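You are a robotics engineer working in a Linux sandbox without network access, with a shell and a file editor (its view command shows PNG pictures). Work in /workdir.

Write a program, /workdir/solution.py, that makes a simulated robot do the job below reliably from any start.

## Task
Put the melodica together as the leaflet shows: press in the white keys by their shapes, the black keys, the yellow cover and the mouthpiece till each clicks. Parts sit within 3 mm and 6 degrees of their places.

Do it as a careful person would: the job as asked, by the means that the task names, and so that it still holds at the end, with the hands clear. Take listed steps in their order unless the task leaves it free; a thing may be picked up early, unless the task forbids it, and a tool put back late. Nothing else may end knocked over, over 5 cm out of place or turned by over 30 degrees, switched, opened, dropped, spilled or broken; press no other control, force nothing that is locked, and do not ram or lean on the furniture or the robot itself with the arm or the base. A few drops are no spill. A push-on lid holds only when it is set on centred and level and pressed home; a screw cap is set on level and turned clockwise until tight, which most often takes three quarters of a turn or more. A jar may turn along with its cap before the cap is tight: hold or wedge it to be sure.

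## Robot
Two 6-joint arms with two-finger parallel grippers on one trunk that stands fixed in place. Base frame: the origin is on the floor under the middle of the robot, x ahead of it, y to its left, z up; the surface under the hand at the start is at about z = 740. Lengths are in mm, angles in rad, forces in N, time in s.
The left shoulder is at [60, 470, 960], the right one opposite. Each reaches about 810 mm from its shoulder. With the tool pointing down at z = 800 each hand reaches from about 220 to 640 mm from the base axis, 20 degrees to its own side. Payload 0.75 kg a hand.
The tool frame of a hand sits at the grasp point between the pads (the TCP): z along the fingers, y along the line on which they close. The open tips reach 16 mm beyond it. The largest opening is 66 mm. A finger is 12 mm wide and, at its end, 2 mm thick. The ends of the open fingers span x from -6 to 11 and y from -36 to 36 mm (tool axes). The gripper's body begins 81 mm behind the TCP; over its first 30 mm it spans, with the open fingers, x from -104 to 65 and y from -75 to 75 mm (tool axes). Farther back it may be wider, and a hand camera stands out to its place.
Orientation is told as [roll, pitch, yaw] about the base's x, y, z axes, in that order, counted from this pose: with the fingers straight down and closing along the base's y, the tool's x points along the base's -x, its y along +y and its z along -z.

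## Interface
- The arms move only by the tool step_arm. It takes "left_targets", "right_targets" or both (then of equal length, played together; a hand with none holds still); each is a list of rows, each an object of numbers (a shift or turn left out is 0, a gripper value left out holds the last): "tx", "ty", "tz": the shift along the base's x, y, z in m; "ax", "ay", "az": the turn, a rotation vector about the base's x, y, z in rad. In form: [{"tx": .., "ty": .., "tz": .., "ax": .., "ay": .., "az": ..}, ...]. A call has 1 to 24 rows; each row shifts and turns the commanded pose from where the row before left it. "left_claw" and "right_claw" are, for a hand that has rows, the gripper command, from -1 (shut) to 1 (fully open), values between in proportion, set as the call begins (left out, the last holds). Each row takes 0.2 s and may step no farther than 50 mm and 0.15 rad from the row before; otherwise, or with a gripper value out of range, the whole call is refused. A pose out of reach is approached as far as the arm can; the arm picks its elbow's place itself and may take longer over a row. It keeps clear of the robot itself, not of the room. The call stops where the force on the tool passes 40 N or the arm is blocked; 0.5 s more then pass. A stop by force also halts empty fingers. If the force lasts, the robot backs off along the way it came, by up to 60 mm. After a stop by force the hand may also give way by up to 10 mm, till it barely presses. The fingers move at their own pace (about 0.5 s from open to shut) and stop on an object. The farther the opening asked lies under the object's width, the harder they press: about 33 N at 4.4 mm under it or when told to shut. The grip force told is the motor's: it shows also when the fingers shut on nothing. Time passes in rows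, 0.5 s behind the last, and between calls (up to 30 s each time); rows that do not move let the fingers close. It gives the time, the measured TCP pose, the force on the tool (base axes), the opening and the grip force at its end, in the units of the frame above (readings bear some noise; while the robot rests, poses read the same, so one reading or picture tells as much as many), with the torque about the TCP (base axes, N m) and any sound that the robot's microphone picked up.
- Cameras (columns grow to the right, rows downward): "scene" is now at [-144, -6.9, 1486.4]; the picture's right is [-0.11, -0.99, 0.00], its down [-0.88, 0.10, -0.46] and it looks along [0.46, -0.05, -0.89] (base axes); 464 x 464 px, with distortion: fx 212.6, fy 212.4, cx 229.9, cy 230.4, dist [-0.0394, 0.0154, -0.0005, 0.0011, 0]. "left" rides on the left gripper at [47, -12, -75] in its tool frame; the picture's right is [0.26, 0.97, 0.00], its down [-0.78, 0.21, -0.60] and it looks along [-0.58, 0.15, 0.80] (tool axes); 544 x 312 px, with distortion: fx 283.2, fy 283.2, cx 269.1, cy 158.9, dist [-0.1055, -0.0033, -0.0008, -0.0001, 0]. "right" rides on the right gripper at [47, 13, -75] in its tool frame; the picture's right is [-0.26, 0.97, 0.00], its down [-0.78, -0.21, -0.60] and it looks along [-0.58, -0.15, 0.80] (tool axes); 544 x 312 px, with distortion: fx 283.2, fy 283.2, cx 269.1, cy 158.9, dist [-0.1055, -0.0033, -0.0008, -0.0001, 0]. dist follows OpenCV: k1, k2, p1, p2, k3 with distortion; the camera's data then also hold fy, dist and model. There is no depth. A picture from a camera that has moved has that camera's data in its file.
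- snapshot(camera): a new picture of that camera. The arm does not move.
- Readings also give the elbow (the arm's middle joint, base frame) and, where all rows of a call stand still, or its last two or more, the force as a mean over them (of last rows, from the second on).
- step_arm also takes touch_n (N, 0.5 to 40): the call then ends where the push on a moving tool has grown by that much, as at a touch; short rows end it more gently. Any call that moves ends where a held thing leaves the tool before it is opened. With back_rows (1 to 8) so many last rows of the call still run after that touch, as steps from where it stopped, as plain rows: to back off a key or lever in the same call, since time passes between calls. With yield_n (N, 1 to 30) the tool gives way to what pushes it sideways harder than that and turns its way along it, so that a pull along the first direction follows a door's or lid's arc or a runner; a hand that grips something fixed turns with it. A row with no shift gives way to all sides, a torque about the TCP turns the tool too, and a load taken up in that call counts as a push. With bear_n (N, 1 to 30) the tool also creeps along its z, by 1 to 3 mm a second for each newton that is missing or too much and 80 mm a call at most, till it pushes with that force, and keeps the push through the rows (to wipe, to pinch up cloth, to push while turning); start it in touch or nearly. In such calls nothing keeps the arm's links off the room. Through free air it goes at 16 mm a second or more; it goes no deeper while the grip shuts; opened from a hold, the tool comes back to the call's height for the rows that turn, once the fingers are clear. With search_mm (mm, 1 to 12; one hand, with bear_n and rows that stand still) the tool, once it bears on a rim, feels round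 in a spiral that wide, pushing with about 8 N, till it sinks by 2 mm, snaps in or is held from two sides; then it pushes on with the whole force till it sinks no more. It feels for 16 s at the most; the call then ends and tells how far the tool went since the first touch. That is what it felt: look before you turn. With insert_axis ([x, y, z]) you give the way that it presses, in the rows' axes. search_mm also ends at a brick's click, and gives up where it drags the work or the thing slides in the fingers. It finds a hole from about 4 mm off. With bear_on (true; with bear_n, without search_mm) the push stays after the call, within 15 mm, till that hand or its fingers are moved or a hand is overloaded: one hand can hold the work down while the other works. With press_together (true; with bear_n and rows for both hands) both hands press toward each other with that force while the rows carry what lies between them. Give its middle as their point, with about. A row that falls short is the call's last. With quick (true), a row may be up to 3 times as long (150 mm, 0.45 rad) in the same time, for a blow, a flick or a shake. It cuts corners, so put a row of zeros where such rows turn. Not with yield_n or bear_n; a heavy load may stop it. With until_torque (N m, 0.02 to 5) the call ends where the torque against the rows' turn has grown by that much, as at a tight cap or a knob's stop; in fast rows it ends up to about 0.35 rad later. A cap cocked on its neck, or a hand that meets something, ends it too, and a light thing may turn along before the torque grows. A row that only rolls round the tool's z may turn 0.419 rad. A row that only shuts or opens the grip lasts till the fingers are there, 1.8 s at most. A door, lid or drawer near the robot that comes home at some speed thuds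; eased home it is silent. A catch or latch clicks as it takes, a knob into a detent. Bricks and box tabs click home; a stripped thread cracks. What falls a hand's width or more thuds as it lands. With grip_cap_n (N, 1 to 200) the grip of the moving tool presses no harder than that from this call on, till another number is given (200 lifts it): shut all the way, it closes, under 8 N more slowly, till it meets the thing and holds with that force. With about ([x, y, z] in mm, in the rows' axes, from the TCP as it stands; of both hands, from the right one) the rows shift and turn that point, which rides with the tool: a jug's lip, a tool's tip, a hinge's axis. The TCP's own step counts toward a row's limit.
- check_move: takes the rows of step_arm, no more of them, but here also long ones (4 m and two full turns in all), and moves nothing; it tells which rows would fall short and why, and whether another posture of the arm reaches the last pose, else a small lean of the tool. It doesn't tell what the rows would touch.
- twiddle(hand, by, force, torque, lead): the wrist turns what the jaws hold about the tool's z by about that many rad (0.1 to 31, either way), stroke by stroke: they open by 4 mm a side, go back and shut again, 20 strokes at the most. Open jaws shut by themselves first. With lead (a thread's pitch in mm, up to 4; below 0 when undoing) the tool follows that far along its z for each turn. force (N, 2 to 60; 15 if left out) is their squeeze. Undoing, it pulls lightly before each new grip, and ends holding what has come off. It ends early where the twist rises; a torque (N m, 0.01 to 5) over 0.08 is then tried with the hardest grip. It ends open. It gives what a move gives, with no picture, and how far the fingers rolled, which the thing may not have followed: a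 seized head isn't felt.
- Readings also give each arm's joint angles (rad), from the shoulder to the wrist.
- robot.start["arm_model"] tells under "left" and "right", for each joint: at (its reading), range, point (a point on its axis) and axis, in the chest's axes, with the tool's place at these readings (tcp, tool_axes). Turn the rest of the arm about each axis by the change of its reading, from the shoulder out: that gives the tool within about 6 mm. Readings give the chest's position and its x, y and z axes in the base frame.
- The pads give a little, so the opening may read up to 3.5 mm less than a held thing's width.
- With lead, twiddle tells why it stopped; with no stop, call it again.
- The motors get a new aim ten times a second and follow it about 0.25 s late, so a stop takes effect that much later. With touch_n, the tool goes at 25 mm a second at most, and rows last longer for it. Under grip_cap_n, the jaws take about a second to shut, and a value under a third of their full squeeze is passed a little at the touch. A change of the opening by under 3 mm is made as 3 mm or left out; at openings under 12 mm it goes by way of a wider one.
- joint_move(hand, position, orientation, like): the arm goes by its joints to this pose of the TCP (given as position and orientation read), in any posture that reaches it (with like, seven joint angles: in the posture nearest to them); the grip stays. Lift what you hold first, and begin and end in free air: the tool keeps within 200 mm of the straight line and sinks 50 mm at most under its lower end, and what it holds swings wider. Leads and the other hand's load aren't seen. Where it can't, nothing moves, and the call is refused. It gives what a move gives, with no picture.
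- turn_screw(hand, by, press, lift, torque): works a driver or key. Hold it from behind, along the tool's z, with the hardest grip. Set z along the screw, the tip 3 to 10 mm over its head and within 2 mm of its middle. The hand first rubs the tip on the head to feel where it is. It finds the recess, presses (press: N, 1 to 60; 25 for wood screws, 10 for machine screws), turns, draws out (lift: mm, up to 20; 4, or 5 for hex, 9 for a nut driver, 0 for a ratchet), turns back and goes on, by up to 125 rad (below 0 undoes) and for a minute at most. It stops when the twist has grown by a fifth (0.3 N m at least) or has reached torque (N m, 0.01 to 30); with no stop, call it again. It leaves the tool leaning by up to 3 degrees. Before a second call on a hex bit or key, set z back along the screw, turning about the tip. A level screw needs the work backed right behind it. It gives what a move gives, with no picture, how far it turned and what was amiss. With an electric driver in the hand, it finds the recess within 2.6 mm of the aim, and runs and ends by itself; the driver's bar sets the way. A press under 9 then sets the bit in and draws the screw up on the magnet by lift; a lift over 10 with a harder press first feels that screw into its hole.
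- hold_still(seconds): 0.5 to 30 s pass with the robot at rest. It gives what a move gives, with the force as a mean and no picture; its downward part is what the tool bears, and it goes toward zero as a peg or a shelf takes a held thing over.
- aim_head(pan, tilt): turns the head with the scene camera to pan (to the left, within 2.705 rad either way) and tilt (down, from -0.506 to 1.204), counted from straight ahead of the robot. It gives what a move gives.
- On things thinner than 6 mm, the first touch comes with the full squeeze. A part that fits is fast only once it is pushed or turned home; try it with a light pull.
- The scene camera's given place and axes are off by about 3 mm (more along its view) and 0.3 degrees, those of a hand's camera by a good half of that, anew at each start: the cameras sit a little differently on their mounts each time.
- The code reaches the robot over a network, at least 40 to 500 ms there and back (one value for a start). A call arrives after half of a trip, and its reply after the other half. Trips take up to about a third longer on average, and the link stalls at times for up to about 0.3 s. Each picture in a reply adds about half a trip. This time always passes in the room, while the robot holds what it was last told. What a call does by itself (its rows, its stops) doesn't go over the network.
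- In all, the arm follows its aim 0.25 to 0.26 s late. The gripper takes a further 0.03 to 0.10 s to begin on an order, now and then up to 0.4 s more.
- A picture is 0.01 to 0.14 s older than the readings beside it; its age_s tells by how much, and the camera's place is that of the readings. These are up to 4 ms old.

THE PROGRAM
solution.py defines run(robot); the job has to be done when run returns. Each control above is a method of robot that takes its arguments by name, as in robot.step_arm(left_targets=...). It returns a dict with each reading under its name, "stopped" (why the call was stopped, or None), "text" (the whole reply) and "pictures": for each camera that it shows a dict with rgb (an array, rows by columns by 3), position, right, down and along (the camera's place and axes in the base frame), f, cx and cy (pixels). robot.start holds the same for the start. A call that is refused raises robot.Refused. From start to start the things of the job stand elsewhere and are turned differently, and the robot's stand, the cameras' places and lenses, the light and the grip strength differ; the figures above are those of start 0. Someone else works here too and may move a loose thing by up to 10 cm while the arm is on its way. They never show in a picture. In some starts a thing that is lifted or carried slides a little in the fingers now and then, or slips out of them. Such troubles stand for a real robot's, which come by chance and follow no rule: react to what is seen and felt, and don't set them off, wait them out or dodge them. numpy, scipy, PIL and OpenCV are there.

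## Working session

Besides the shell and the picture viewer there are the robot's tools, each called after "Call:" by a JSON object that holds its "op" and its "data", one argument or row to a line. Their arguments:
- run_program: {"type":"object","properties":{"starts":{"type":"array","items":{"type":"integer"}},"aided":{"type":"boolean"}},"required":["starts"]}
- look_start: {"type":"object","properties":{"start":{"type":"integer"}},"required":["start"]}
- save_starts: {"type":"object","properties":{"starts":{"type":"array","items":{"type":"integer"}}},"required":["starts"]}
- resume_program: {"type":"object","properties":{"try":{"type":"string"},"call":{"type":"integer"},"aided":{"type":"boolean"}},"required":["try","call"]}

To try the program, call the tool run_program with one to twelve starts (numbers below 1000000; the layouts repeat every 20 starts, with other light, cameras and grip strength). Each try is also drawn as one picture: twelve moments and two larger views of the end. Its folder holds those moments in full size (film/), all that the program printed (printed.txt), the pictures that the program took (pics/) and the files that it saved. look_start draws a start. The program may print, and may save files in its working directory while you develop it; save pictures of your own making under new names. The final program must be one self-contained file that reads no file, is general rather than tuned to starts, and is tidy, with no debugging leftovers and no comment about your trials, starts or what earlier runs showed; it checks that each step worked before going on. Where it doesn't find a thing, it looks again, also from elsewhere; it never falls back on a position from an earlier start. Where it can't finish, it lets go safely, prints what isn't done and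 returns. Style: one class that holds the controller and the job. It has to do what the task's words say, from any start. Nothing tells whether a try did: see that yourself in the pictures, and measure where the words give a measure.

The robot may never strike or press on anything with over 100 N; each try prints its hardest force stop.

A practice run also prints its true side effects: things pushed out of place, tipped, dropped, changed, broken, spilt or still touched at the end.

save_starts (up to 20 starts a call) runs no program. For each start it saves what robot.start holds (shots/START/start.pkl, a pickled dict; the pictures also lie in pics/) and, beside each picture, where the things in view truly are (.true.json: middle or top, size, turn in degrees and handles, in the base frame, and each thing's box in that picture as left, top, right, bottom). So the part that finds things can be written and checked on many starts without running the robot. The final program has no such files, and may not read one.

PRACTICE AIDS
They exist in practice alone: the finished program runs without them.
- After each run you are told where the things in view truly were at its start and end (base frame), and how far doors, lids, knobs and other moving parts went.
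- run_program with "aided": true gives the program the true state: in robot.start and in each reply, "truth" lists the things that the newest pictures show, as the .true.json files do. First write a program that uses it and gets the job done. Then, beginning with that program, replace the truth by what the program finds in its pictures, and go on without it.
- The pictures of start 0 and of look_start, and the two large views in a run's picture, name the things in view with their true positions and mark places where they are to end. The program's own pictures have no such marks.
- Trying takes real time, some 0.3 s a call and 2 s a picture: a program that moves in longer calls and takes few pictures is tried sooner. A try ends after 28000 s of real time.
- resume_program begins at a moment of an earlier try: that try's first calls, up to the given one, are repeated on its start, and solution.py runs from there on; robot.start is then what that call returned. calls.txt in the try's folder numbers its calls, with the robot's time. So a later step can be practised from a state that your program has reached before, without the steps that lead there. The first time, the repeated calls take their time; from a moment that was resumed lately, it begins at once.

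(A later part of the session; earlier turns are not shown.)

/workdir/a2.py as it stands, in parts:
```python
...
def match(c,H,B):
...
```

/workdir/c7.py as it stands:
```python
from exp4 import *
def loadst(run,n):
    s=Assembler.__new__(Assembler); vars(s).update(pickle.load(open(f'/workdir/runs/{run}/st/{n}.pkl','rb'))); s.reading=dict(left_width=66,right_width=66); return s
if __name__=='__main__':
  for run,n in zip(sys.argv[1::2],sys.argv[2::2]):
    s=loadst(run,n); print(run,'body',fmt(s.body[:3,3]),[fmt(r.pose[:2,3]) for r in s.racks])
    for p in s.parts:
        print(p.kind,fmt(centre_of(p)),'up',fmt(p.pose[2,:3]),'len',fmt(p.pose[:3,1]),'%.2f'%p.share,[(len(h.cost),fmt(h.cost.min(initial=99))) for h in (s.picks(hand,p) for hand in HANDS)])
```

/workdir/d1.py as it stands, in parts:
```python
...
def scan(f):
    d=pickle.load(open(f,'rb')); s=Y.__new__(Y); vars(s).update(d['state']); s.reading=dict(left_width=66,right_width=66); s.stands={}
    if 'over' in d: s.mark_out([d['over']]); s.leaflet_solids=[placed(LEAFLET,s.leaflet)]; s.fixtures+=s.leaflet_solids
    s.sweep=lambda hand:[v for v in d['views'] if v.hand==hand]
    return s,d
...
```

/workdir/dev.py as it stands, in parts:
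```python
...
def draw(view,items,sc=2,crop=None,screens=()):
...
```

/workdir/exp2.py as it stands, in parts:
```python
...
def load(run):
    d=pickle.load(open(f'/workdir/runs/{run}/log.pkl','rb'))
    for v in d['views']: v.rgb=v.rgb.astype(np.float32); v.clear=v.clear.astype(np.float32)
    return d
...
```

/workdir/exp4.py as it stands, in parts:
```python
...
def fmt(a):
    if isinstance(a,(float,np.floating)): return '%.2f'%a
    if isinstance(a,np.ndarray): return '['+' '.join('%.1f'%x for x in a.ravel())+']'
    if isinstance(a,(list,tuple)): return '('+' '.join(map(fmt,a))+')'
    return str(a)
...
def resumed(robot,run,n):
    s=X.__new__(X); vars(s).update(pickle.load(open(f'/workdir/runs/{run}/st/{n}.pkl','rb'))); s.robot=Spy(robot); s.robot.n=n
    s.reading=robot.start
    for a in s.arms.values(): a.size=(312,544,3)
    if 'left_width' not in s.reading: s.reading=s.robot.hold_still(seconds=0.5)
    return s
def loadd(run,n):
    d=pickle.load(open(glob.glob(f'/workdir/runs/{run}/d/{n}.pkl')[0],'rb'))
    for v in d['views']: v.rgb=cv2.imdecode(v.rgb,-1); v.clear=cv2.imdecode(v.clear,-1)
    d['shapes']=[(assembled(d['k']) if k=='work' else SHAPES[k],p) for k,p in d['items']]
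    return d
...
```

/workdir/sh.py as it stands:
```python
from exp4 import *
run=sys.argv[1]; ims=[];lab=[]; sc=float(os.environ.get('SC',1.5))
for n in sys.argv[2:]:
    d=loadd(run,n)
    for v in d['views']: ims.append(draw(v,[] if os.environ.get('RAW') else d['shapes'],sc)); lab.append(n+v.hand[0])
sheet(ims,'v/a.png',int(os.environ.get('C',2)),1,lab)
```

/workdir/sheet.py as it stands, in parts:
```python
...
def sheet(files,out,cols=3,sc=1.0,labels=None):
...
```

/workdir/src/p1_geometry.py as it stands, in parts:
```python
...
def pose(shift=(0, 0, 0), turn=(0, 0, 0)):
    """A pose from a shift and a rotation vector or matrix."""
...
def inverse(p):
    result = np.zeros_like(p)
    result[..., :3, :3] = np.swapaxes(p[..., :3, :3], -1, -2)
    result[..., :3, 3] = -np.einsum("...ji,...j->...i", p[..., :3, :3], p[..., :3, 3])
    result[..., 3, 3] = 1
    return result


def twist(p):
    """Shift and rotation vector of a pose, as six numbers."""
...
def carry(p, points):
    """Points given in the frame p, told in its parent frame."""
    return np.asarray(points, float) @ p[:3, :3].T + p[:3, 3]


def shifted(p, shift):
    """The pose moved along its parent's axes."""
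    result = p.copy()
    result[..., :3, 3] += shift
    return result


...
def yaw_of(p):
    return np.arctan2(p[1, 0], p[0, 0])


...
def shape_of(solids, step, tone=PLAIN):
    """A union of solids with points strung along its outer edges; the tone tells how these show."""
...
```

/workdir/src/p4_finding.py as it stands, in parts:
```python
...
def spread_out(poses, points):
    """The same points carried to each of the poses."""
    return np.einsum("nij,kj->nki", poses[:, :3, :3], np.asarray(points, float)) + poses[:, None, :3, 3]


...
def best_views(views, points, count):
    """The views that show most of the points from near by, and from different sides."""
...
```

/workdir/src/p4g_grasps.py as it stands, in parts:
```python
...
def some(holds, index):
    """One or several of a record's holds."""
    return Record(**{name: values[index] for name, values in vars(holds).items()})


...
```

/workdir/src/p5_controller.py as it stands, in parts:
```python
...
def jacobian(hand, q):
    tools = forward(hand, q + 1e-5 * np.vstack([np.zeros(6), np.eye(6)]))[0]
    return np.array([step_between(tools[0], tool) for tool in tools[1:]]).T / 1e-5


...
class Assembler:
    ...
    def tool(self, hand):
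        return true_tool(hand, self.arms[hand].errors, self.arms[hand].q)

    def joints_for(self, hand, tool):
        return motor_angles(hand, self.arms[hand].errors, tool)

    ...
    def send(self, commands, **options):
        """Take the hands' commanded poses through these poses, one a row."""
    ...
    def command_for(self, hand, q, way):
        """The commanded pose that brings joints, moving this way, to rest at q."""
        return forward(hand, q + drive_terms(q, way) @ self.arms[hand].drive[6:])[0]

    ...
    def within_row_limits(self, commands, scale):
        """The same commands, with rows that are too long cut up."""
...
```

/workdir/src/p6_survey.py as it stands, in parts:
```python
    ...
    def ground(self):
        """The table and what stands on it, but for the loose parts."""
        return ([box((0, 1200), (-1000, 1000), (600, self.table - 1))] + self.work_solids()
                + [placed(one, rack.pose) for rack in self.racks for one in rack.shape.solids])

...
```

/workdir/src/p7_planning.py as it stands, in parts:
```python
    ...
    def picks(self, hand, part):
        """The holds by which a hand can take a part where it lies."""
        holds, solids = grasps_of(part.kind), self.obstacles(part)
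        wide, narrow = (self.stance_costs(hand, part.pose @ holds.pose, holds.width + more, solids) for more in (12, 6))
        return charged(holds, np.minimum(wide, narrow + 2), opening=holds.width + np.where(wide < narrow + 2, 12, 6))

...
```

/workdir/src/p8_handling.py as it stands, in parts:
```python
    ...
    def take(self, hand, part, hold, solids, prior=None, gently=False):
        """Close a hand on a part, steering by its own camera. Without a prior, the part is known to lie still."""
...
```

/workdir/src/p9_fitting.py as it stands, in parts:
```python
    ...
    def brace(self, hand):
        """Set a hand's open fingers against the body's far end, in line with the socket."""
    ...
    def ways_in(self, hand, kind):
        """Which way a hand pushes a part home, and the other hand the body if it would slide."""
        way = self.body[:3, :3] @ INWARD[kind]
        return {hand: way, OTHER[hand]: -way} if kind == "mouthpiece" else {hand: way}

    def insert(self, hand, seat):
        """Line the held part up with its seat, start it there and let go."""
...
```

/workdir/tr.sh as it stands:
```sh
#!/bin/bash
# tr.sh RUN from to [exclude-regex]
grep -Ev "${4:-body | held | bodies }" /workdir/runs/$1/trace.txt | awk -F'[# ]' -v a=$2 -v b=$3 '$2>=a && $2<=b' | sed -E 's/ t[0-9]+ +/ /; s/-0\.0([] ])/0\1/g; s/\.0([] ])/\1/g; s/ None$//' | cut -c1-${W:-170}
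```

```bash
cd /workdir && grep " grip " runs/032_start44/trace.txt | awk '{printf "%s %s/%s  ", $1,$(NF-1),$NF}'; echo; grep -E "arms|holes" runs/032_start44/trace.txt | cut -c1-200; W=170 ./tr.sh 032_start56 436 470 "body |bodies"; W=170 ./tr.sh 032_start56 630 670 "body |bodies"; for r in 42 56 59; do grep " grip " runs/032_start$r/trace.txt | awk '{printf "%.1f ", $(NF-1)-$NF}'; echo; done
```

```text
#197 14.90/14.85  #234 9.40/9.40  #264 14.90/14.85  #296 14.90/14.85  #334 9.40/9.40  #367 9.40/9.40  #401 14.90/14.85  #433 14.90/14.85  #470 9.40/9.40  #498 14.90/14.85  #556 9.90/9.00  #571 9.90/9.00  #645 9.90/9.00  #659 10.00/9.00  #706 1.00/9.00  #731 20.90/20.60  #745 9.30/9.00  #811 20.90/20.60  #825 9.90/9.00  #870 20.90/20.60  #885 9.90/9.00  #932 1.00/20.60  #958 1.00/20.60  #984 1.00/20.60  #1009 20.90/20.60  #1025 9.40/9.00  #1057 1.00/20.60  #1080 20.80/20.60  #1094 9.30/9.00  #1138 1.00/32  #1163 8.00/32  #1276 8.00/32  #1562 8.00/32  
#61 t118 holes (11 0) ((29 27 25 27 32 27 29 25 32 26 23) (28 26 32 28 30 27 27 34 33 26 22))
#61 t118 arms [136.9 140.6 142.2 142.0 2.5 1.6 2.1 1.6 2.7 3.2 2.6 0.6 0.6 1.4 1.5 0.9 1.0 1.2 1.5 1.3 0.7 0.8] 3.40
#117 t226 holes (11 0) ((33 33 31 31 28 27 27 31 31 33 25) (25 31 25 23 33 28 26 32 27 26 19))
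#117 t226 arms [1.3 1.6 1.5 1.1 1.4 2.1 1.9 1.3 0.8 1.3 1.3 1.0 1.3 1.3 1.1 1.2 1.4 1.9 0.9 1.0 1.7 0.8] 2.88
#436 inspect 0.97 214 0.04 0.19 [-0.1 0 -0.2 0.4 0 0.1]
#436 MARK 7 cpu 103.30
#436 PICK L right [404.2 -408 763.5] [0 0 1] 24.08 ([0 -49 2] [0 0 -1]) ([-2.7 49 10] [0 -0.7 -0.7])
#439 take right 0.86 168 18.26 [-0.1 0.2 -0.2 -0.3 0.1 0]
#442 take right 0.83 342 38.55 [-0.1 0 -0.1 -0.9 0 0]
#446 grip [0.1 0 0.2 0 0.1 -0.2] 20.40 20.30
#448 held right 0.65 132 14.99 [0.5 0 0.4 -0.1 0.3 0.8]
#448 CHAIN right inf
#452 SETBACK the part could not be set from that hold
#452 MARK 7 cpu 106.59
#464 about [284.4 -445.4 754.8]
#636 stock
#636 PICK L left [769.7 139.8 767.1] [0.1 -0.4 0.9] 45.29 ([-8.1 -49 6] [0.3 1 0]) ([8.2 -18.1 6] [1 -0.3 0]) ([-2.7 49 8.7] [0 -0.3 -1])
#639 take left 0.88 63 1.16 [2.6 0.4 -0.1 0 -1 -0.1]
#642 take left 0.49 122 1.13 [2.4 -0.3 0.2 -0.5 -1 0.3]
#647 grip [-0.4 -0.1 0.4 -0.1 0.1 0] 1.00 12.00
#650 SETBACK the fingers missed the part
#650 MARK 7 cpu 192.39
#663 about [769.6 138.6 754.8] (black [695.7 251.6 743.8] 0.91) (black [620.7 229.3 753.8] 0.56)
-0.0 0.0 -0.1 -0.1 -0.0 -0.0 -0.0 0.0 -0.1 0.0 -0.0 0.0 -0.2 -0.1 -0.1 0.0 1.0 1.0 0.4 1.0 0.4 1.0 0.4 0.7 0.4 1.4 0.4 1.0 -0.4 -0.5 1.6 
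0.1 0.0 0.1 0.1 0.0 -0.3 0.0 0.1 -0.2 0.1 -11.0 
-0.0 -0.1 0.0 -0.0 -0.0 -0.1 0.0 0.0 -0.0 -0.1 0.0 -0.1 0.4 0.4 0.1 0.9 0.4 0.9 0.4 0.9 -5.6 0.4 0.9 -0.2 0.4 1.2 1.2 1.2 0.7 0.9 0.9 1.2 0.9 0.9 0.9 1.2 1.2 
```

```bash
cd /workdir && W=170 ./tr.sh 032_start44 920 935 "body |bodies"; W=170 ./tr.sh 032_start44 1129 1165 "body |bodies"; python - <<'E'
from c7 import *
for r in sorted(glob.glob('runs/0[23][0-9]_start*/st')):
    run=r.split('/')[1]; n=min(int(f[:-4]) for f in os.listdir(r))
    if int(run[:3])<27: continue
    s=loadst(run,n); print(run,*[fmt(twist(inverse(a.told_mount)@a.mount)*U) for a in s.arms.values()],fmt(s.table))
E
ls runs/032_start44/d | sort -n | awk -F. '$1>920 && $1<935 || $1>1129 && $1<1165' | tr '\n' ' '
```

```text
#920 inspect 0.90 88 0.64 0.18 [-0.1 -0.2 0.3 0.9 0 0]
#920 MARK 15 cpu 139.56
#920 PICK black left [457.1 333.3 750.5] [1 0 0] 11.24 ([0.8 -12 10.3] [-1 0.3 0]) ([0 8.4 13.1] [0 -0.9 -0.5])
#923 take left 0.80 134 35.57 [0.2 -0.2 0 -0.8 -0.8 -0.1]
#926 take left 0.77 261 62.71 [0.3 -0.4 -0.2 -1.5 -0.9 0.1]
#932 grip [1.6 -1.3 -8.7 0.5 0.3 0.7] 1.00 20.60
#934 SETBACK the fingers missed the part
#934 MARK 15 cpu 140.72
#1129 inspect 0.70 95 -0.13 0.19 [0 0 -0.5 0.8 0 -0.4]
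#1129 MARK 17 cpu 164.72
#1129 PICK cover right [248 -28.9 764] [0 0 1] 5.42 ([0 0 4.7] [0 0 -1])
#1132 take right 0.94 118 8.96 [1.8 0.9 0.2 -0.6 0 0.1]
#1135 take right 0.92 240 13.19 [2.7 0.6 0.6 -1.7 -0.4 0]
#1138 grip [0.8 0.5 -0.5 0.3 0 0.2] 1.00 32
#1140 SETBACK the fingers missed the part
#1140 MARK 17 cpu 166.04
#1153 about [247.5 -31.6 755.1] (cover [215.1 -37.3 767.6] 0.57)
#1153 PICK cover right [215.1 -37.3 767.6] [0 0.7 0.7] 15.99 ([14.3 0 3.3] [0.3 0 -1])
#1156 take right 0.59 99 0.50 [-0.2 0.3 0.2 0 -0.4 0]
#1159 take right 0.56 209 2.16 [-0.2 0.4 0.4 0 -0.4 0.1]
#1163 grip [0.2 0.1 -0.2 0 0 0.1] 8.00 32
027_start0 [-1.2 -0.4 -0.6 0.1 0.1 -0.4] [-0.2 -0.9 -0.9 0.1 0.0 -0.1] 740.33
027_start1 [0.9 -0.9 2.7 -0.2 0.0 -0.1] [-1.9 0.8 -2.5 -0.2 -0.1 0.2] 739.96
027_start3 [1.8 -0.6 -1.0 -0.0 0.1 -0.2] [-0.3 -2.2 1.5 0.1 -0.1 -0.0] 739.83
027_start7 [-0.2 0.2 -3.7 0.0 0.1 0.1] [-0.4 1.5 2.2 0.2 0.0 -0.2] 740.10
028_start0 [-1.2 -0.3 -0.8 0.1 0.1 -0.4] [-0.0 -0.8 -1.2 0.1 -0.1 -0.1] 740.40
028_start11 [-0.0 2.9 -2.3 0.2 0.1 -0.2] [-0.4 -0.4 -1.5 0.2 -0.2 0.0] 739.62
028_start15 [-0.8 -0.3 1.1 0.2 0.2 -0.0] [-0.8 -1.4 1.4 0.0 -0.2 0.0] 739.72
028_start7 [-0.1 0.3 -3.9 0.0 0.1 0.1] [-0.4 1.5 2.2 0.1 0.0 -0.2] 740.10
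030_start12 [0.3 -0.8 -1.6 0.2 0.1 0.1] [0.7 -0.7 3.7 0.1 -0.1 0.1] 739.85
030_start13 [-1.9 0.7 -4.3 0.1 0.1 0.0] [1.4 1.3 -1.1 0.1 0.0 0.1] 739.93
030_start16 [-1.6 -0.1 -1.9 0.1 0.1 0.0] [-1.0 -0.9 -2.4 -0.1 -0.3 0.2] 739.73
030_start8 [-2.1 1.5 0.9 -0.1 0.1 0.0] [-2.0 -0.0 -4.6 -0.0 -0.2 0.1] 739.70
031_start19 [-0.2 -0.7 -3.7 -0.1 0.0 0.0] [-1.1 0.1 0.5 0.1 -0.0 0.2] 739.32
031_start28 [-0.2 1.5 -1.8 -0.1 0.1 -0.1] [-0.4 1.4 -3.3 -0.1 -0.0 0.0] 739.76
031_start32 [-0.8 -0.0 -4.3 0.2 0.1 0.0] [-1.1 1.7 -2.2 0.1 -0.3 0.3] 740.09
031_start36 [-1.8 -1.5 -3.2 0.4 0.3 -0.0] [0.2 1.2 -0.6 -0.0 -0.0 -0.1] 739.54
032_start42 [0.5 -1.4 0.7 0.1 0.2 -0.1] [0.7 -2.2 2.6 -0.1 -0.1 0.0] 739.44
032_start44 [-2.0 1.1 -4.3 0.1 0.1 -0.0] [0.8 -0.8 1.8 0.1 -0.2 0.0] 740.11
032_start56 [-0.7 1.2 -1.8 -0.1 0.1 -0.1] [0.2 0.8 -0.0 0.0 -0.1 0.1] 739.79
032_start59 [-0.8 -0.3 1.6 0.2 -0.1 -0.1] [0.4 -1.1 2.7 -0.0 -0.1 0.3] 739.24
923.pkl 926.pkl 1132.pkl 1135.pkl 1153.pkl 1156.pkl 1159.pkl 
```

```bash
cd /workdir && grep -E "^#(706|932|958|984|1057) .*grip" runs/032_start44/trace.txt; SC=1.2 python sh.py 032_start44 926 1135; python - <<'E'
import re
T=open('/workdir/runs/032_start44/texts.txt').read().split('\n#')
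for t in T:
    n=int(re.match(r'#?(\d+)',t)[1])
    if 924<=n<=932 or 1133<=n<=1139:
        h='left' if n<1000 else 'right'
        print(t.split('\n')[0][:70],*[l.split(':')[1] for l in t.split('\n')[1:] if l.startswith((h+'_pos',h+'_ft',h+'_width',h+'_finger','heard',h+'_orient'))])
E
```

```text
#706 t1119 grip [-3.3 1.7 -6.1 -0.6 -0.3 0.8] 1.00 9.00
#932 t1450 grip [1.6 -1.3 -8.7 0.5 0.3 0.7] 1.00 20.60
#958 t1490 grip [-2.8 5.4 -10.1 -1.2 -0.3 -0.3] 1.00 20.60
#984 t1532 grip [-3.2 6.1 -10.5 -1.5 -0.5 -0.3] 1.00 20.60
#1057 t1638 grip [-1.8 3.9 -6.4 -0.9 -0.3 0.1] 1.00 20.60
924 step_arm {'left_targets': 1, 'left_claw': -0.012121212121212088}  [453.5, 313.9, 824.6]  [-0.016, -0.306, 1.623]  [0.2, -1.1, 4.4]  32.9  0.0
925 step_arm {'left_targets': 4}  [454.1, 320.9, 790.3]  [-0.002, -0.316, 1.625]  [0.1, 0.1, 4.1]  32.9  0.0
926 snapshot {'camera': 'left'}
927 step_arm {'left_targets': 1, 'left_claw': -0.012121212121212088}  [454.1, 320.9, 790.3]  [-0.002, -0.316, 1.625]  [-0.1, 1.0, 4.2]  32.9  0.0
928 step_arm {'left_targets': 3}  [455.4, 322.9, 776.3]  [0.0, -0.314, 1.605]  [-1.4, -3.2, 19.7]  33.8  3.4
929 step_arm {'left_targets': 2}  [455.5, 323.0, 776.3]  [-0.002, -0.314, 1.605]  [-1.7, -3.1, 22.1]  33.7  2.6
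930 step_arm {'left_targets': 2}  [455.7, 323.0, 776.1]  [0.004, -0.312, 1.606]  [-9.7, 2.1, 24.3]  33.7  2.8
931 step_arm {'left_targets': 2}  [456.2, 322.9, 776.2]  [0.002, -0.311, 1.606]  [1.1, -3.8, 26.0]  34.0  3.7
932 step_arm {'left_targets': 4, 'left_claw': -1.0}  [457.5, 323.5, 776.7]  [-0.01, -0.314, 1.618]  [-3.9, -1.4, 24.2]  0.0  24.4
1133 step_arm {'right_targets': 1, 'right_claw': 0.33333333333333326}  [244.4, -18.7, 839.0]  [0.003, -0.028, 1.761]  [5.2, 10.2, -4.7]  44.0  0.0
1134 step_arm {'right_targets': 4}  [243.8, -21.2, 803.8]  [0.012, -0.03, 1.761]  [0.9, 2.2, 2.5]  44.0  0.0
1135 snapshot {'camera': 'right'}
1136 step_arm {'right_targets': 1, 'right_claw': 0.33333333333333326}  [243.8, -21.2, 803.8]  [0.012, -0.03, 1.761]  [1.7, 1.7, 3.5]  44.0  0.0
1137 step_arm {'right_targets': 4}  [243.9, -23.1, 780.0]  [0.028, -0.033, 1.756]  [1.1, 0.6, 4.6]  44.0  0.0
1138 step_arm {'right_targets': 4, 'right_claw': -1.0}  [245.4, -23.3, 780.5]  [0.026, -0.035, 1.758]  [0.9, 3.4, 6.7]  0.0  23.3
1139 step_arm {'right_targets': 3, 'right_claw': 0.33333333333333326}  [245.4, -24.1, 779.9]  [0.03, -0.031, 1.756]  [-1.3, -2.1, 4.3]  43.6  0.0
```

View /workdir/v/a.png

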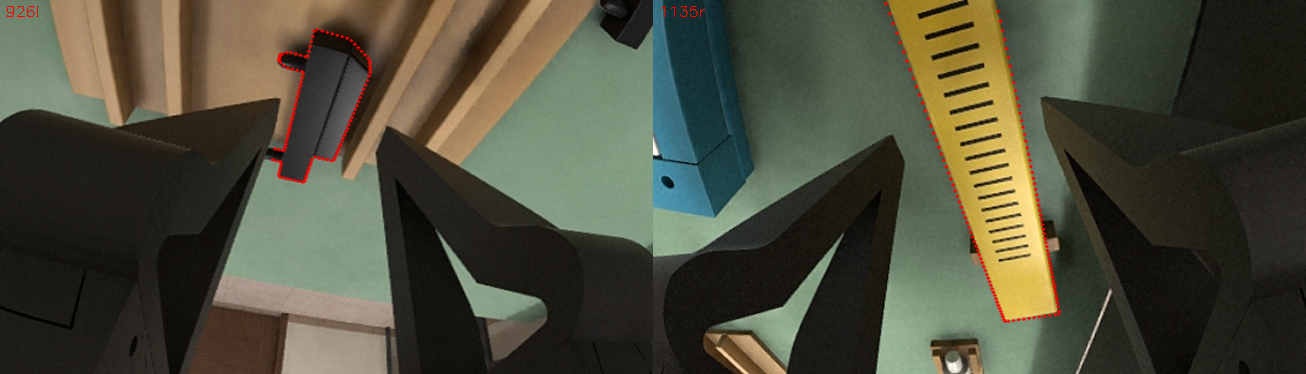

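```bash
cd /workdir && sed -n '/^def best_views/,/^def solids_of/p' src/p4_finding.py; sed -n '/^def fit_part/,/^def dark_spots/p' src/p3_vision.py; cat > e3.py <<'E'
from c7 import *
s=loadst('032_start44',920); ims=[]
print([(fmt(r.pose[:3,3]),fmt(yaw_of(r.pose)*57.3),fmt(r.share)) for r in s.racks])
d=pickle.load(open('runs/032_start44/scan.pkl','rb')); R=[r for r in s.racks if r.pose[1,3]>0][0]
ims.append(draw(best_views(d['views'],carry(R.pose,R.shape.corners),1)[0],[(R.shape,R.pose)],1.2))
for n in (549,697,923):
    try: v=loadd('032_start44',n)['views'][0]; ims.append(draw(v,[(R.shape,R.pose)],1.2))
    except Exception as e: print(n,e)
sheet(ims,'v/a.png',2,1,['']*4)
E
python e3.py; grep -h "PICK cover" runs/0[23]*/trace.txt | cut -d' ' -f5- | cut -c1-100
```

```text
def best_views(views, points, count):
    """The views that show most of the points from near by, and from different sides."""
    rays = np.array([view.pose[:3, 3] for view in views]) - points.mean(0)
    merit = np.array([sample(view.clear, pixels_of(view, points)).mean() for view in views]) ** 2 \
        / np.maximum(norm(rays, axis=1), 200) * (norm(rays, axis=1) < 460)
    chosen = []
    while len(chosen) < count and merit.max() > 0:
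        chosen.append(merit.argmax())
        merit *= np.minimum(norm(unit(rays) - unit(rays[chosen[-1]]), axis=1) / 0.7, 1)
    return [views[i] for i in chosen]


def find_rack(views, wood, z):
    """The rack that explains a clump of wood-coloured points best."""
    tree, middle = cKDTree(wood[:, :2]), rectangle(wood, z)[0]
    steps = np.linspace(-24, 24, 7)
    views, best = best_views(views, wood[::20], 5), None
    for shape, turn in itertools.product((WHITE_RACK, BLACK_RACK), (0, np.pi / 2)):
        length, width, _ = shape.corners.max(0) - 3
        poses = middle @ flat_poses(steps, steps, 0, turn + np.linspace(-0.24, 0.24, 7))
        inner = spread_out(poses, corners_of(np.linspace(-length, length, 12), np.linspace(-width, width, 12), [0]))
        start = poses[np.minimum(tree.query(inner[..., :2])[0], 8).sum(1).argmin()]
        fit = fit_edges(views, shape, start, stiffness((10, 10, 0.5), (0.2, 0.2, 5)), (12, 8, 5, 3, 2))
        if best is None or fit.share > best.share:
            best = Record(shape=shape, pose=fit.pose, share=fit.share)
    return best


def main_bar(points, length, width):
    """Which of the points make up the fullest straight bar, and its pose with y along it."""
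    centres = points[::len(points) // 80 + 1]
    offsets = (points - centres[:, None])[None] @ rotations(2, np.arange(24) * np.pi / 24)[:, None]
    within = (np.abs(offsets[..., 0]) < length / 2 + 2) & (np.abs(offsets[..., 1]) < width)
    fullness = (within * (1 - (offsets[..., 1] / width) ** 2) ** 4).sum(-1)
    within = within[np.unravel_index(fullness.argmax(), fullness.shape)]
    mean = points[within].mean(0)
    along = np.linalg.svd((points[within] - mean) * [1, 1, 0.7], full_matrices=False)[2][0]
    across = unit(np.cross(along, UP) + 1e-9)
    ends = np.percentile((points[within] - mean) @ along, (1, 99))
    return within, pose(mean + along * ends.mean(), np.c_[across, along, np.cross(across, along)]), np.ptp(ends)


def ways_to_lie(kind, bar, rolls):
    """Poses of a part that lies along a bar, either way round and rolled by so many degrees."""
    lengthwise = pose(turn=np.pi / 2 * UP * (1 - LENGTHWISE[kind])) @ pose(-CENTRES[kind])
    return [bar @ pose(turn=turn * UP) @ pose(turn=(0, roll * DEG, 0)) @ lengthwise
            for turn in (0, np.pi)[:1 if kind == "cover" else 2] for roll in rolls if not roll or kind != "mouthpiece"]


def best_fit(views, guesses, solids):
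    """Which of the guesses, each a kind and a pose, the views bear out best when it is refined."""
    fits = [Record(kind=kind, pose=p, failures=0) for kind, p in guesses]
    for reaches, count, keep in (((9, 5), 3, 6), ((6, 3), 5, 3), ((3, 2, 2), 5, 1)):
        for fit in fits:
            shape = SHAPES[fit.kind]
            corners = carry(fit.pose, shape.corners)
            screens = [one for one in solids[1:] if count > 3 and outside(one, corners).min() < 25]
            prior = stiffness(6, (0.1, 1, 8) if fit.kind == "cover" else 12)
            vars(fit).update(vars(fit_edges(views[:count], shape, fit.pose, prior, reaches, screens)))
            sunk = -min(outside(one, carry(fit.pose, shape.points)).min() for one in solids[:1] + screens)
            odds = fit.share + 0.015 * fit.pose[2, 2] - 0.025 * np.clip(sunk - 1.5, 0, 8)
            fit.merit = (odds - 0.3) * fit.count / (fit.count + 100)
        fits = sorted(fits, key=lambda fit: -fit.merit)[:keep]
    return fits[0]


def part_along(views, kinds, bar, solids):
    """The part of one of these kinds that lies along a bar, the usual ways to lie being tried first."""
    fits = []
    usual, odd = ((0, 90, 270), (45, 135, 180, 225, 315)) if kinds == ["black"] else ((0, 180), (45, 90, 270, 315))
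    for rolls, slides in ((usual, [0]), (odd, [0]), (usual, (-14, 14))):
        fits.append(best_fit(views, [(kind, p) for kind in kinds for slide in slides
                                     for p in ways_to_lie(kind, bar @ pose((0, slide, 0)), rolls)], solids))
        if fits[-1].share > 0.82:
            break
    return max(fits, key=lambda fit: fit.merit)


def find_parts(views, cells, shares, solids, sought=SHAPES, least=0.72):
    """The loose parts among the cells. The first of the solids is the table, the others lie on it."""
    parts = []
    for material, kinds, length, width in (("yellow", ["cover"], 268, 22), ("dark", ["black"], 66, 14),
                                           ("pale", [*TAIL, "mouthpiece"], 112, 14)):
        kinds = [kind for kind in kinds if kind in sought]
        for points in clumps(cells[shares[material] > least], 7)[:24 * bool(kinds)]:
            for _ in range(5):
                if len(points) < 24:
                    break
                within, bar, extent = main_bar(points, length, width)
                near = best_views(views, points[within], 5)
                if extent < length / 3 or not near:
                    break
                part = part_along(near, kinds, bar, solids)
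                if part.share > 0.55 and part.count > 50:
                    parts.append(part)
                    outline = carry(part.pose, SHAPES[part.kind].points)
                    own = cKDTree(outline * [1, 1, 0.4]).query(points * [1, 1, 0.4])[0] < 0.8 * width
                    within = own if own[within].mean() > 0.5 else own | within
                points = points[~within]
    distinct = []
    for part in sorted(parts, key=lambda part: -part.merit):
        if not any(overlap(part, other) for other in distinct):
            distinct.append(part)
    return distinct


def solids_of(part):
def fit_part(views, kind, expected, prior, screens=(), other_starts=()):
    """A part's pose from near by. Its long edges fit wherever it lies along them, so that is
    searched by itself; the result's lead tells how clearly the place beats all others."""
    def fit_from(start):
        return max((fit_edges(views, shaded(kind), start, prior, reaches, screens)
                    for reaches in ((12, 8, 5, 3, 2), (5, 3, 2))), key=lambda fit: fit.share)

    first = best = fit_from(expected)
    for start in other_starts:
        if best.share > 0.7:
            break
        fit = fit_from(start)
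        if fit.share > max(first.share + 0.12, best.share) and fit.count > 0.6 * first.count:
            best = fit
    axis, shifts = np.eye(3)[LENGTHWISE[kind]], np.arange(-22, 23) * 0.7
    moved = shifts - (inverse(best.pose) @ expected)[:3, 3] @ axis
    scores = np.array([end_evidence(views, kind, best.pose @ pose(shift * axis), screens) for shift in shifts])
    scores += 2.5 * np.exp(-0.5 * (moved / 2.5) ** 2)
    shift = shifts[scores.argmax()]
    if abs(shift) > 1:
        best = fit_edges(views, shaded(kind), best.pose @ pose(shift * axis), prior, (3, 2, 2), screens)
    best.lead = scores.max() - scores[np.abs(shifts - shift) > 2.5].max()
    return best


# ---------------------------------------------------------------- the hole plate

def dark_spots(view):
[('[360.3 -423.3 740.0]', '178.28', '0.56'), ('[464.4 269.4 739.8]', '179.37', '0.83')]
right [266.7 6.1 760.9] [-0.0 -0.0 1.0] 4.79 ([-43.0 0.0 2.0] [0.7 0.0 -0.7])
right [307.0 14.7 760.0] [0.0 -0.0 1.0] 4.41 ([-43.0 0.0 2.0] [0.3 0.0 -1.0])
right [270.3 2.8 760.3] [0.0 0.0 1.0] 4.43 ([43.0 0.0 3.3] [0.0 0.0 -1.0])
right [282.4 -106.4 760.1] [0.0 0.0 1.0] 3.19 ([43.0 0.0 3.3] [0.0 0.0 -1.0])
left [229.0 61.5 761.2] [-0.0 0.0 1.0] 7.53 ([-43.0 0.0 3.3] [0.0 0.0 -1.0])
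right [372.2 -36.0 760.8] [-0.0 0.0 1.0] 5.61 ([43.0 0.0 2.0] [-0.7 0.0 -0.7])
right [308.1 -39.6 760.9] [0.0 0.0 1.0] 7.29 ([-14.3 0.0 3.3] [-0.7 0.0 -0.7])
right [307.4 -4.9 762.5] [0.0 0.0 1.0] 8.21 ([28.7 0.0 3.3] [-0.7 0.0 -0.7])
right [248.0 -28.9 764.0] [-0.0 -0.0 1.0] 5.42 ([0.0 0.0 4.7] [0.0 0.0 -1.0])
right [215.1 -37.3 767.6] [0.0 0.7 0.7] 15.99 ([14.3 0.0 3.3] [0.3 0.0 -1.0])
right [209.7 -39.6 765.7] [0.0 0.7 0.7] 7.94 ([14.3 0.0 4.7] [0.3 0.0 -1.0])
right [206.2 -44.0 767.2] [-0.0 0.7 0.7] 8.31 ([14.3 0.0 3.3] [0.3 0.0 -1.0])
left [268.8 -9.0 758.8] [0.0 0.0 1.0] 6.09 ([14.3 0.0 3.3] [0.3 0.0 -1.0])
```

View /workdir/v/a.png

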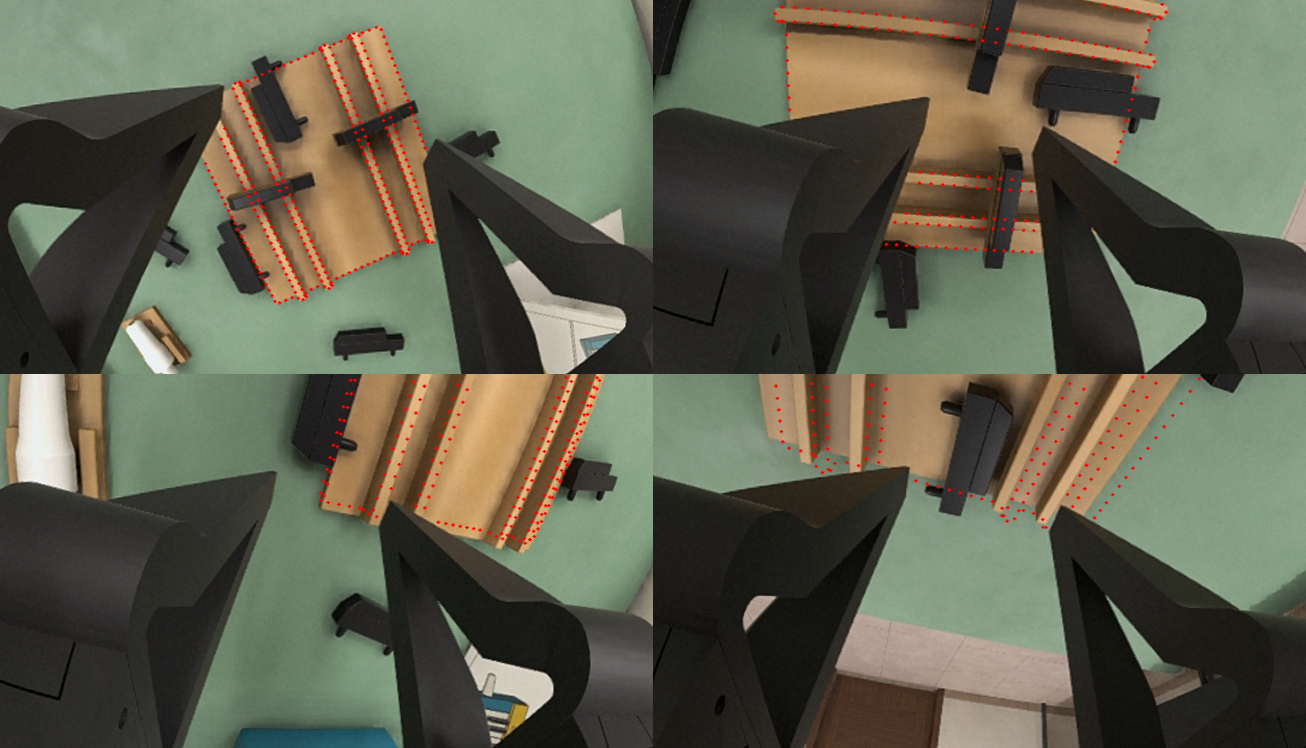

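```bash
cd /workdir && cat > e4.py <<'E'
from c7 import *
ims=[]
d=loadd('032_start44',1153)
for v in d['views'][:3]: ims.append(draw(v,d['shapes'],.9))
d=loadd('032_start44',1159); ims.append(draw(d['views'][0],d['shapes'],.9))
d=loadd('032_start56',464)
for v in d['views'][:2]: ims.append(draw(v,[(shape_of([box((-5,5),(-5,5),(-1,1))],2),pose((284.4,-445.4,740)))],.9))
sheet(ims,'v/a.png',3,1,['']*6)
s=loadst('032_start56',436); print(fmt(s.mat.pose[:3,3]),yaw_of(s.mat.pose),s.mat.half,fmt(s.body[:3,3]))
E
python e4.py; python c7.py 032_start56 436; sed -n '/^def find_mat/,/^def find_body/p' src/p4_finding.py;  sed -n '/^def table_materials/,/^def foreign/p' src/p4_finding.py
```

```text
[576.6 -68.9 740.0] -0.003826829328389403 [341.86 600.22] [489.5 -28.1 739.6]
032_start56 body [489.5 -28.1 739.6] ['[472.6 -359.9]', '[522.0 269.9]']
black [710.2 345.2 742.9] up [1.0 0.0 -0.0] len [0.2 -1.0 0.0] 0.93 [(0, '99.00'), (0, '99.00')]
black [696.1 251.1 743.5] up [1.0 0.0 -0.0] len [-0.8 -0.6 0.0] 0.91 [(0, '99.00'), (0, '99.00')]
black [479.4 430.8 744.5] up [1.0 -0.0 0.0] len [-0.4 -0.9 -0.0] 0.92 [(85, '1.01'), (0, '99.00')]
R [541.1 -312.3 763.8] up [-0.0 -0.0 1.0] len [1.0 0.0 -0.0] 0.91 [(0, '99.00'), (656, '0.50')]
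black [618.1 229.9 746.4] up [1.0 -0.0 0.3] len [-0.1 1.0 -0.0] 0.91 [(0, '99.00'), (0, '99.00')]
L [404.2 -408.0 763.5] up [0.0 0.0 1.0] len [1.0 0.0 0.0] 0.88 [(0, '99.00'), (340, '0.38')]
mouthpiece [378.7 220.9 755.9] up [-0.0 -0.1 1.0] len [0.9 -0.3 -0.1] 0.91 [(355, '0.50'), (0, '99.00')]
black [473.3 203.2 766.1] up [-0.0 -0.0 1.0] len [1.0 -0.0 -0.0] 0.90 [(429, '0.43'), (0, '99.00')]
M [544.3 -402.2 764.1] up [-0.0 0.0 1.0] len [1.0 0.0 0.0] 0.83 [(0, '99.00'), (265, '0.44')]
black [474.0 293.1 765.6] up [-0.0 0.0 1.0] len [1.0 -0.0 0.0] 0.76 [(455, '0.37'), (0, '99.00')]
cover [341.4 -44.8 761.2] up [-0.0 0.0 1.0] len [1.0 -0.2 0.0] 0.71 [(185, '0.84'), (242, '0.74')]
black [473.8 248.2 766.7] up [0.0 -0.0 1.0] len [1.0 -0.0 -0.0] 0.77 [(452, '0.38'), (0, '99.00')]
def find_mat(views, z):
    """The table's top: its pose, with x leading away from the robot, and its half sizes."""
    pieces = [on_level(view, pixels, z) for view in views
              for pixels in patches(cv2.morphologyEx(materials(view)["mat"], cv2.MORPH_OPEN, disc(2)))]
    pieces = [points for points in pieces if norm(points.mean(0) - pieces[0].mean(0)) < 800]
    if not pieces:
        return None
    p, half = rectangle(np.vstack(pieces), z)
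    unseen = max(TABLE_DEPTH / 2 - half[1], 0)
    return Record(pose=flat_pose(*p[:3, 3], yaw_of(p) % np.pi - np.pi / 2) @ pose((-unseen, 0, 0)),
                  half=half[::-1] + (unseen, 0))


def find_body(view, mat):
def table_materials(view, top, screens):
    """A view's materials, with a mask of where it shows the table's top."""
    return materials(view) | {"shown": view.clear * silhouette(view, top) * (1 - grown(silhouette(view, screens), 3))}


def foreign_materials(view, count, body):
```

View /workdir/v/a.png

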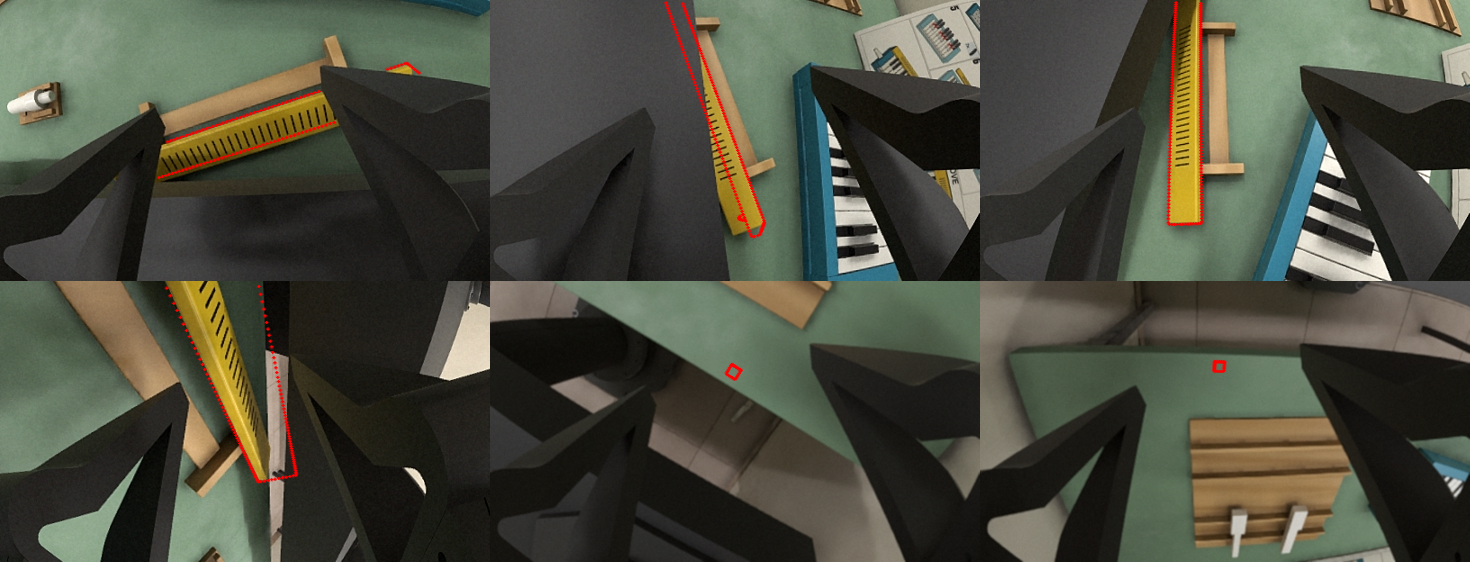

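```bash
cd /workdir && W=120 ./tr.sh 032_start59 1052 1156 "bodies|UPSET" | sed 's/stopped in row//; s/: the force.*//'; W=130 ./tr.sh 032_start42 1036 1094 "bodies|UPSET|take"
```

```text
#1054 again 0.84 [1.6 -1.5 -0.1 0.2 0 -0.1] [2.1 25.5 -0.1 0.2 0 0.5]
#1054 PICK mouthpiece left [249.9 251.4 755] [0 0 1] 1.57 ([-32 -0.3 -0.9] [0 -0.3 -0.9])
#1057 take left 0.94 84 15.82 [-0.8 0 -0.2 -0.2 0.2 0.1]
#1060 take left 0.94 182 34.28 [-0.4 -0.2 -0.5 -0.2 0.1 0]
#1064 grip [0.1 -1.1 0.4 -0.1 0.1 0.3] 16.40 16
#1066 held left 0.79 57 15.60 [0 0 0.2 0 -0.2 -0.7]
#1066 CHAIN left 0.66 ([-32.1 -0.4 -1.1] [0 -0.3 -0.9])
#1070 body 0.73 [-0.3 0.6 0 -0.2 0 -0.2]
#1070 held left 0.81 137 18.07 [0.2 0 -0.3 0 0 -0.6]
#1070 off [22.2 22.2] 46.39 [-22.2 14.9 43.9 0 0.4 0.7]
#1073 body 0.73 [0.9 2 0.1 0 0 -0.1]
#1073 held left 0.85 134 30.25 [0.1 0 -0.4 0 0.5 -0.1]
#1073 off [21.9 21.9] 1.82 [-21.9 -1.5 0.9 0.1 0.6 0.3]
#1078 line 21.93 1.82 19.50
#1079 line 20.33 0.67 14.83
#1082 body 0.75 [-0.5 -2.1 0.1 0 0.1 0.1]
#1082 held left 0.96 50 19.17 [0 0 0 0 -0.1 0]
#1082 off [13.6 13.6] 2.22 [-13.6 2 -0.9 0 -0.2 -0.2]
#1083 push 7 0 [4 -0.7 -0.2] [-1.7 1.7 1.5]
#1084 push 12 0 [6.4 1.3 -2.1] [-2.4 0.9 0.5]
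#1086 body 0.76 [-2 2.1 -0.3 0 0 -0.4]
#1086 held left 0.95 42 13.40 [0.1 0 -0.1 0 -2.5 0.2]
#1086 off [5 4.9] 1.05 [-4.9 0.3 -0.5 0.1 -3 0.7]
#1087 push 7 0 [0.9 1.1 -0.1] [1 1.7 -0.1]
#1088 push 12 0 [2.1 2.2 -0.1] [2 2.2 -0.6]
#1089 push 17 0 [6.1 5.6 -0.7] [5.6 4.7 -0.5]  6 (right hand): the arm was blocked (hand on something outs
#1090 push 23 0 [9.5 6.1 -1.2] [8.4 4.2 -0.9]  6 (right hand): the arm was blocked (hand on something outs
#1091 push 30 0 [11.7 6.9 -1.1] [10.2 4.2 -0.9]  5 (left hand)
#1098 body 0.73 [11.4 8 -0.1 0 0 -0.2]
#1098 inspect 0.72 149 5.67 0.25 [-5.7 0 -0.1 0 -0.8 0.2]
#1105 take left 0.89 75 7.35 [0.2 -0.1 0.2 0.2 0 -0.3]
#1109 take left 0.90 149 19.01 [0.3 0.2 0.5 0.8 -0.5 -0.2]
#1113 grip [0.2 0.7 0.3 0 0 0.1] 17.20 16
#1114 push 7 0 [1.3 1.5 -0.2] [1.1 2.4 -0.3]
#1115 push 12 0 [3.9 3.7 -0.1] [3.5 3.4 -0.5]  7 (right hand): the arm was blocked (hand on something outs
#1116 push 17 0 [7.7 5.7 -0.9] [6.8 5.2 -1.4]  6 (right hand): the arm was blocked (hand on something outs
#1117 push 23 0 [10.8 6.7 -0.8] [9.6 4 -1.9]  5 (left hand)
#1118 push 30 0 [13.1 6.2 -0.8] [11.3 3.1 -2.2]  5 (left hand)
#1125 body 0.75 [11.5 6.1 0 0 0 -0.7]
#1125 inspect 0.80 152 4.96 0.73 [-4.9 0 -0.3 0 -2.4 0.3]
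#1134 take left 0.89 74 7.27 [0.4 -0.4 0.1 0.1 -0.2 -0.7]
#1137 take left 0.90 148 20.90 [0.4 -0.2 0.5 0.7 -0.5 -0.6]
#1143 grip [0.7 -0.8 1 0.1 0.1 0] 17.20 16
#1144 push 7 0 [0.1 1.3 0.1] [0.2 -0.1 -2]
#1145 push 12 0 [1.8 3.4 -0.4] [1.8 1.6 -2]  7 (right hand): the arm was blocked (hand on something outsid
#1146 push 17 0 [5.7 5.7 -0.5] [4.9 3.2 -1.7]  6 (right hand): the arm was blocked (hand on something outs
#1147 push 23 0 [9.7 7.7 -0.9] [9.2 3.1 -2.2]  6 (right hand): the arm was blocked (hand on something outs
#1148 push 30 0 [9.9 5.4 -0.5] [8.7 4.1 -2.5]  5 (right hand): the arm was blocked (hand on something outs
#1155 body 0.77 [8.1 5.8 0 0 0 0.3]
#1155 inspect 0.72 159 4.02 0.62 [-4 0.1 -0.3 0 -1.9 0.2]
#1155 SETBACK the part did not go home
#1155 MARK 18 cpu 189.32
#1036 body 0.49 [-4.9 -7.6 -0.1 0 0.1 0.4]
#1036 inspect 0.77 252 -0.65 0.45 [0 0.4 -0.8 -0.1 -0.1 0]
#1036 MARK 18 cpu 178.18
#1036 PICK mouthpiece left [312.6 178 755.9] [0 0 1] 1.38 ([-39 0 -3] [0 0 -1])
#1046 grip [-0.3 -0.6 0 0.2 0 -0.3] 15.50 16
#1048 held left 0.87 49 16.25 [-0.2 0.1 -0.6 0.1 0.4 -0.4]
#1048 CHAIN left 0.78 ([-38.9 -0.1 -3.6] [0 0 -1])
#1053 body 0.49 [0.3 1 0.5 -0.1 0 0]
#1053 held left 0.86 122 21.96 [0 0.1 0.2 0 -0.1 -0.1]
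#1053 off [22.7 22.7] 46.69 [-22.7 15.5 44 0 -0.2 0]
#1056 body 0.49 [0 -0.1 0 0 0 0]
#1056 held left 0.89 110 19.09 [-0.1 0 0.2 0 -0.1 0]
#1056 off [23.7 23.7] 0.92 [-23.7 -0.9 -0.2 -0.3 0.3 -0.2]
#1063 line 23.69 0.92 18.19
#1064 line 17.74 2.01 19.50
#1065 line 18.05 2.35 19.50
#1066 line 17.15 1.38 19.50
#1067 line 19.95 0.91 14.45
#1070 body 0.46 [-7 5.3 0.2 0 0 0.9]
#1070 held left 0.84 36 12.40 [-0.1 0 0.1 0 -0.1 0.1]
#1070 off [6.5 6.5] 1.98 [-6.5 -1.4 1.1 0.1 -0.6 -0.8]
#1071 push 7 0 [2.9 3 1.8] [-12.8 -2.2 0.8]
#1072 push 12 0 [4.4 2.8 0.8] [-26.9 -3.3 0.1]
#1079 body 0.44 [6.9 2.6 -0.1 0 0 0.2]
#1079 inspect 0.05 106 1.11 0.02 [-1.1 0 0 0 0 0]
#1090 again 0.83 [21.8 -0.6 0 0.1 0 0] [-5.8 17.4 0.2 0.1 -0.1 0.1]
#1094 body 0.75 [0.4 -0.1 -0.1 -0.1 0 0]
#1094 inspect 0.12 150 2.42 0.03 [-2.4 0 0 0 0 -0.1]
#1094 SETBACK the part did not stay in its seat
#1094 MARK 18 cpu 199.14
```

```bash
cd /workdir
cat > exp5.py <<'E'
import sys; sys.path.insert(0,'/workdir')
from exp4 import *
def pulse(s,starts,ways,force,shape,bias={},quick=False):
    commands={}; c=s.clicks
    for hand,way in ways.items():
        gone=(s.tool(hand)-starts[hand])[:3,3]@way
        q,ahead=(s.joints_for(hand,shifted(starts[hand],(gone+more)*way)) for more in (0,2))
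        lead=(force*way+bias.get(hand,0))@jacobian(hand,q)[:3]/JOINT_STIFFNESS
        sliding=np.clip((ahead-q)/0.001,-1,1)
        commands[hand]=[s.command_for(hand,q+share*(lead+ahead-q),min(3*share,1)*sliding) for share in shape]
    s.send(s.within_row_limits(commands,2.9 if quick else 1),quick=quick); R=s.body[:3,:3]
    print('F',force,shape[-1],'click' if s.clicks>c else '',*[fmt(((s.tool(h)-starts[h])[:3,3]@R,twist(s.tool(h)@inverse(starts[h]))[3:]@R*57.3,np.array(s.reading[h+'_ft_force'])@R)) for h in ways],(s.reading['stopped'] or '')[11:52])
    return s.clicks>c
def regrip(s,hand,x,tilt,out):
    part=Record(kind='mouthpiece',pose=s.body@shifted(SOCKET,(-out,0,0)))
    H=s.picks(hand,Record(kind='mouthpiece',pose=s.body@shifted(SOCKET,(1,0,0))))
    e=norm(spread_out(H.pose,[TIP])[:,0]-(x,0,-3),axis=1)+20*norm(H.pose[:,:3,2]-(np.sin(tilt),0,-np.cos(tilt)),axis=1)+H.cost/3+10*(H.pose[:,0,0]>0)
    h=some(H,e.argmin()); print('hold',fmt((carry(h.pose,TIP),h.pose[:3,2],h.cost)))
    s.take(hand,part,h,s.ground()[1:])
E
cat > solution.py <<'E'
import sys; sys.path.insert(0,'/workdir')
from exp5 import *
def run(robot):
    s=resumed(robot,'032_start59',1155); hand='left'
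    s.brace('right'); regrip(s,hand,-9,.52,4)
    ways=s.ways_in(hand,'mouthpiece'); starts={h:s.tool(h) for h in ways}
    pulse(s,starts,ways,0,(0,0))
    for f in (5,9):
        if pulse(s,starts,ways,f,(.3,.6,1,1)): return
        pulse(s,starts,ways,f,(.5,0,0))
    for f in (12,17,23,30):
        if pulse(s,starts,ways,f,PULSE,{hand:2*UP}): return
E
```

```text
(no output)
```

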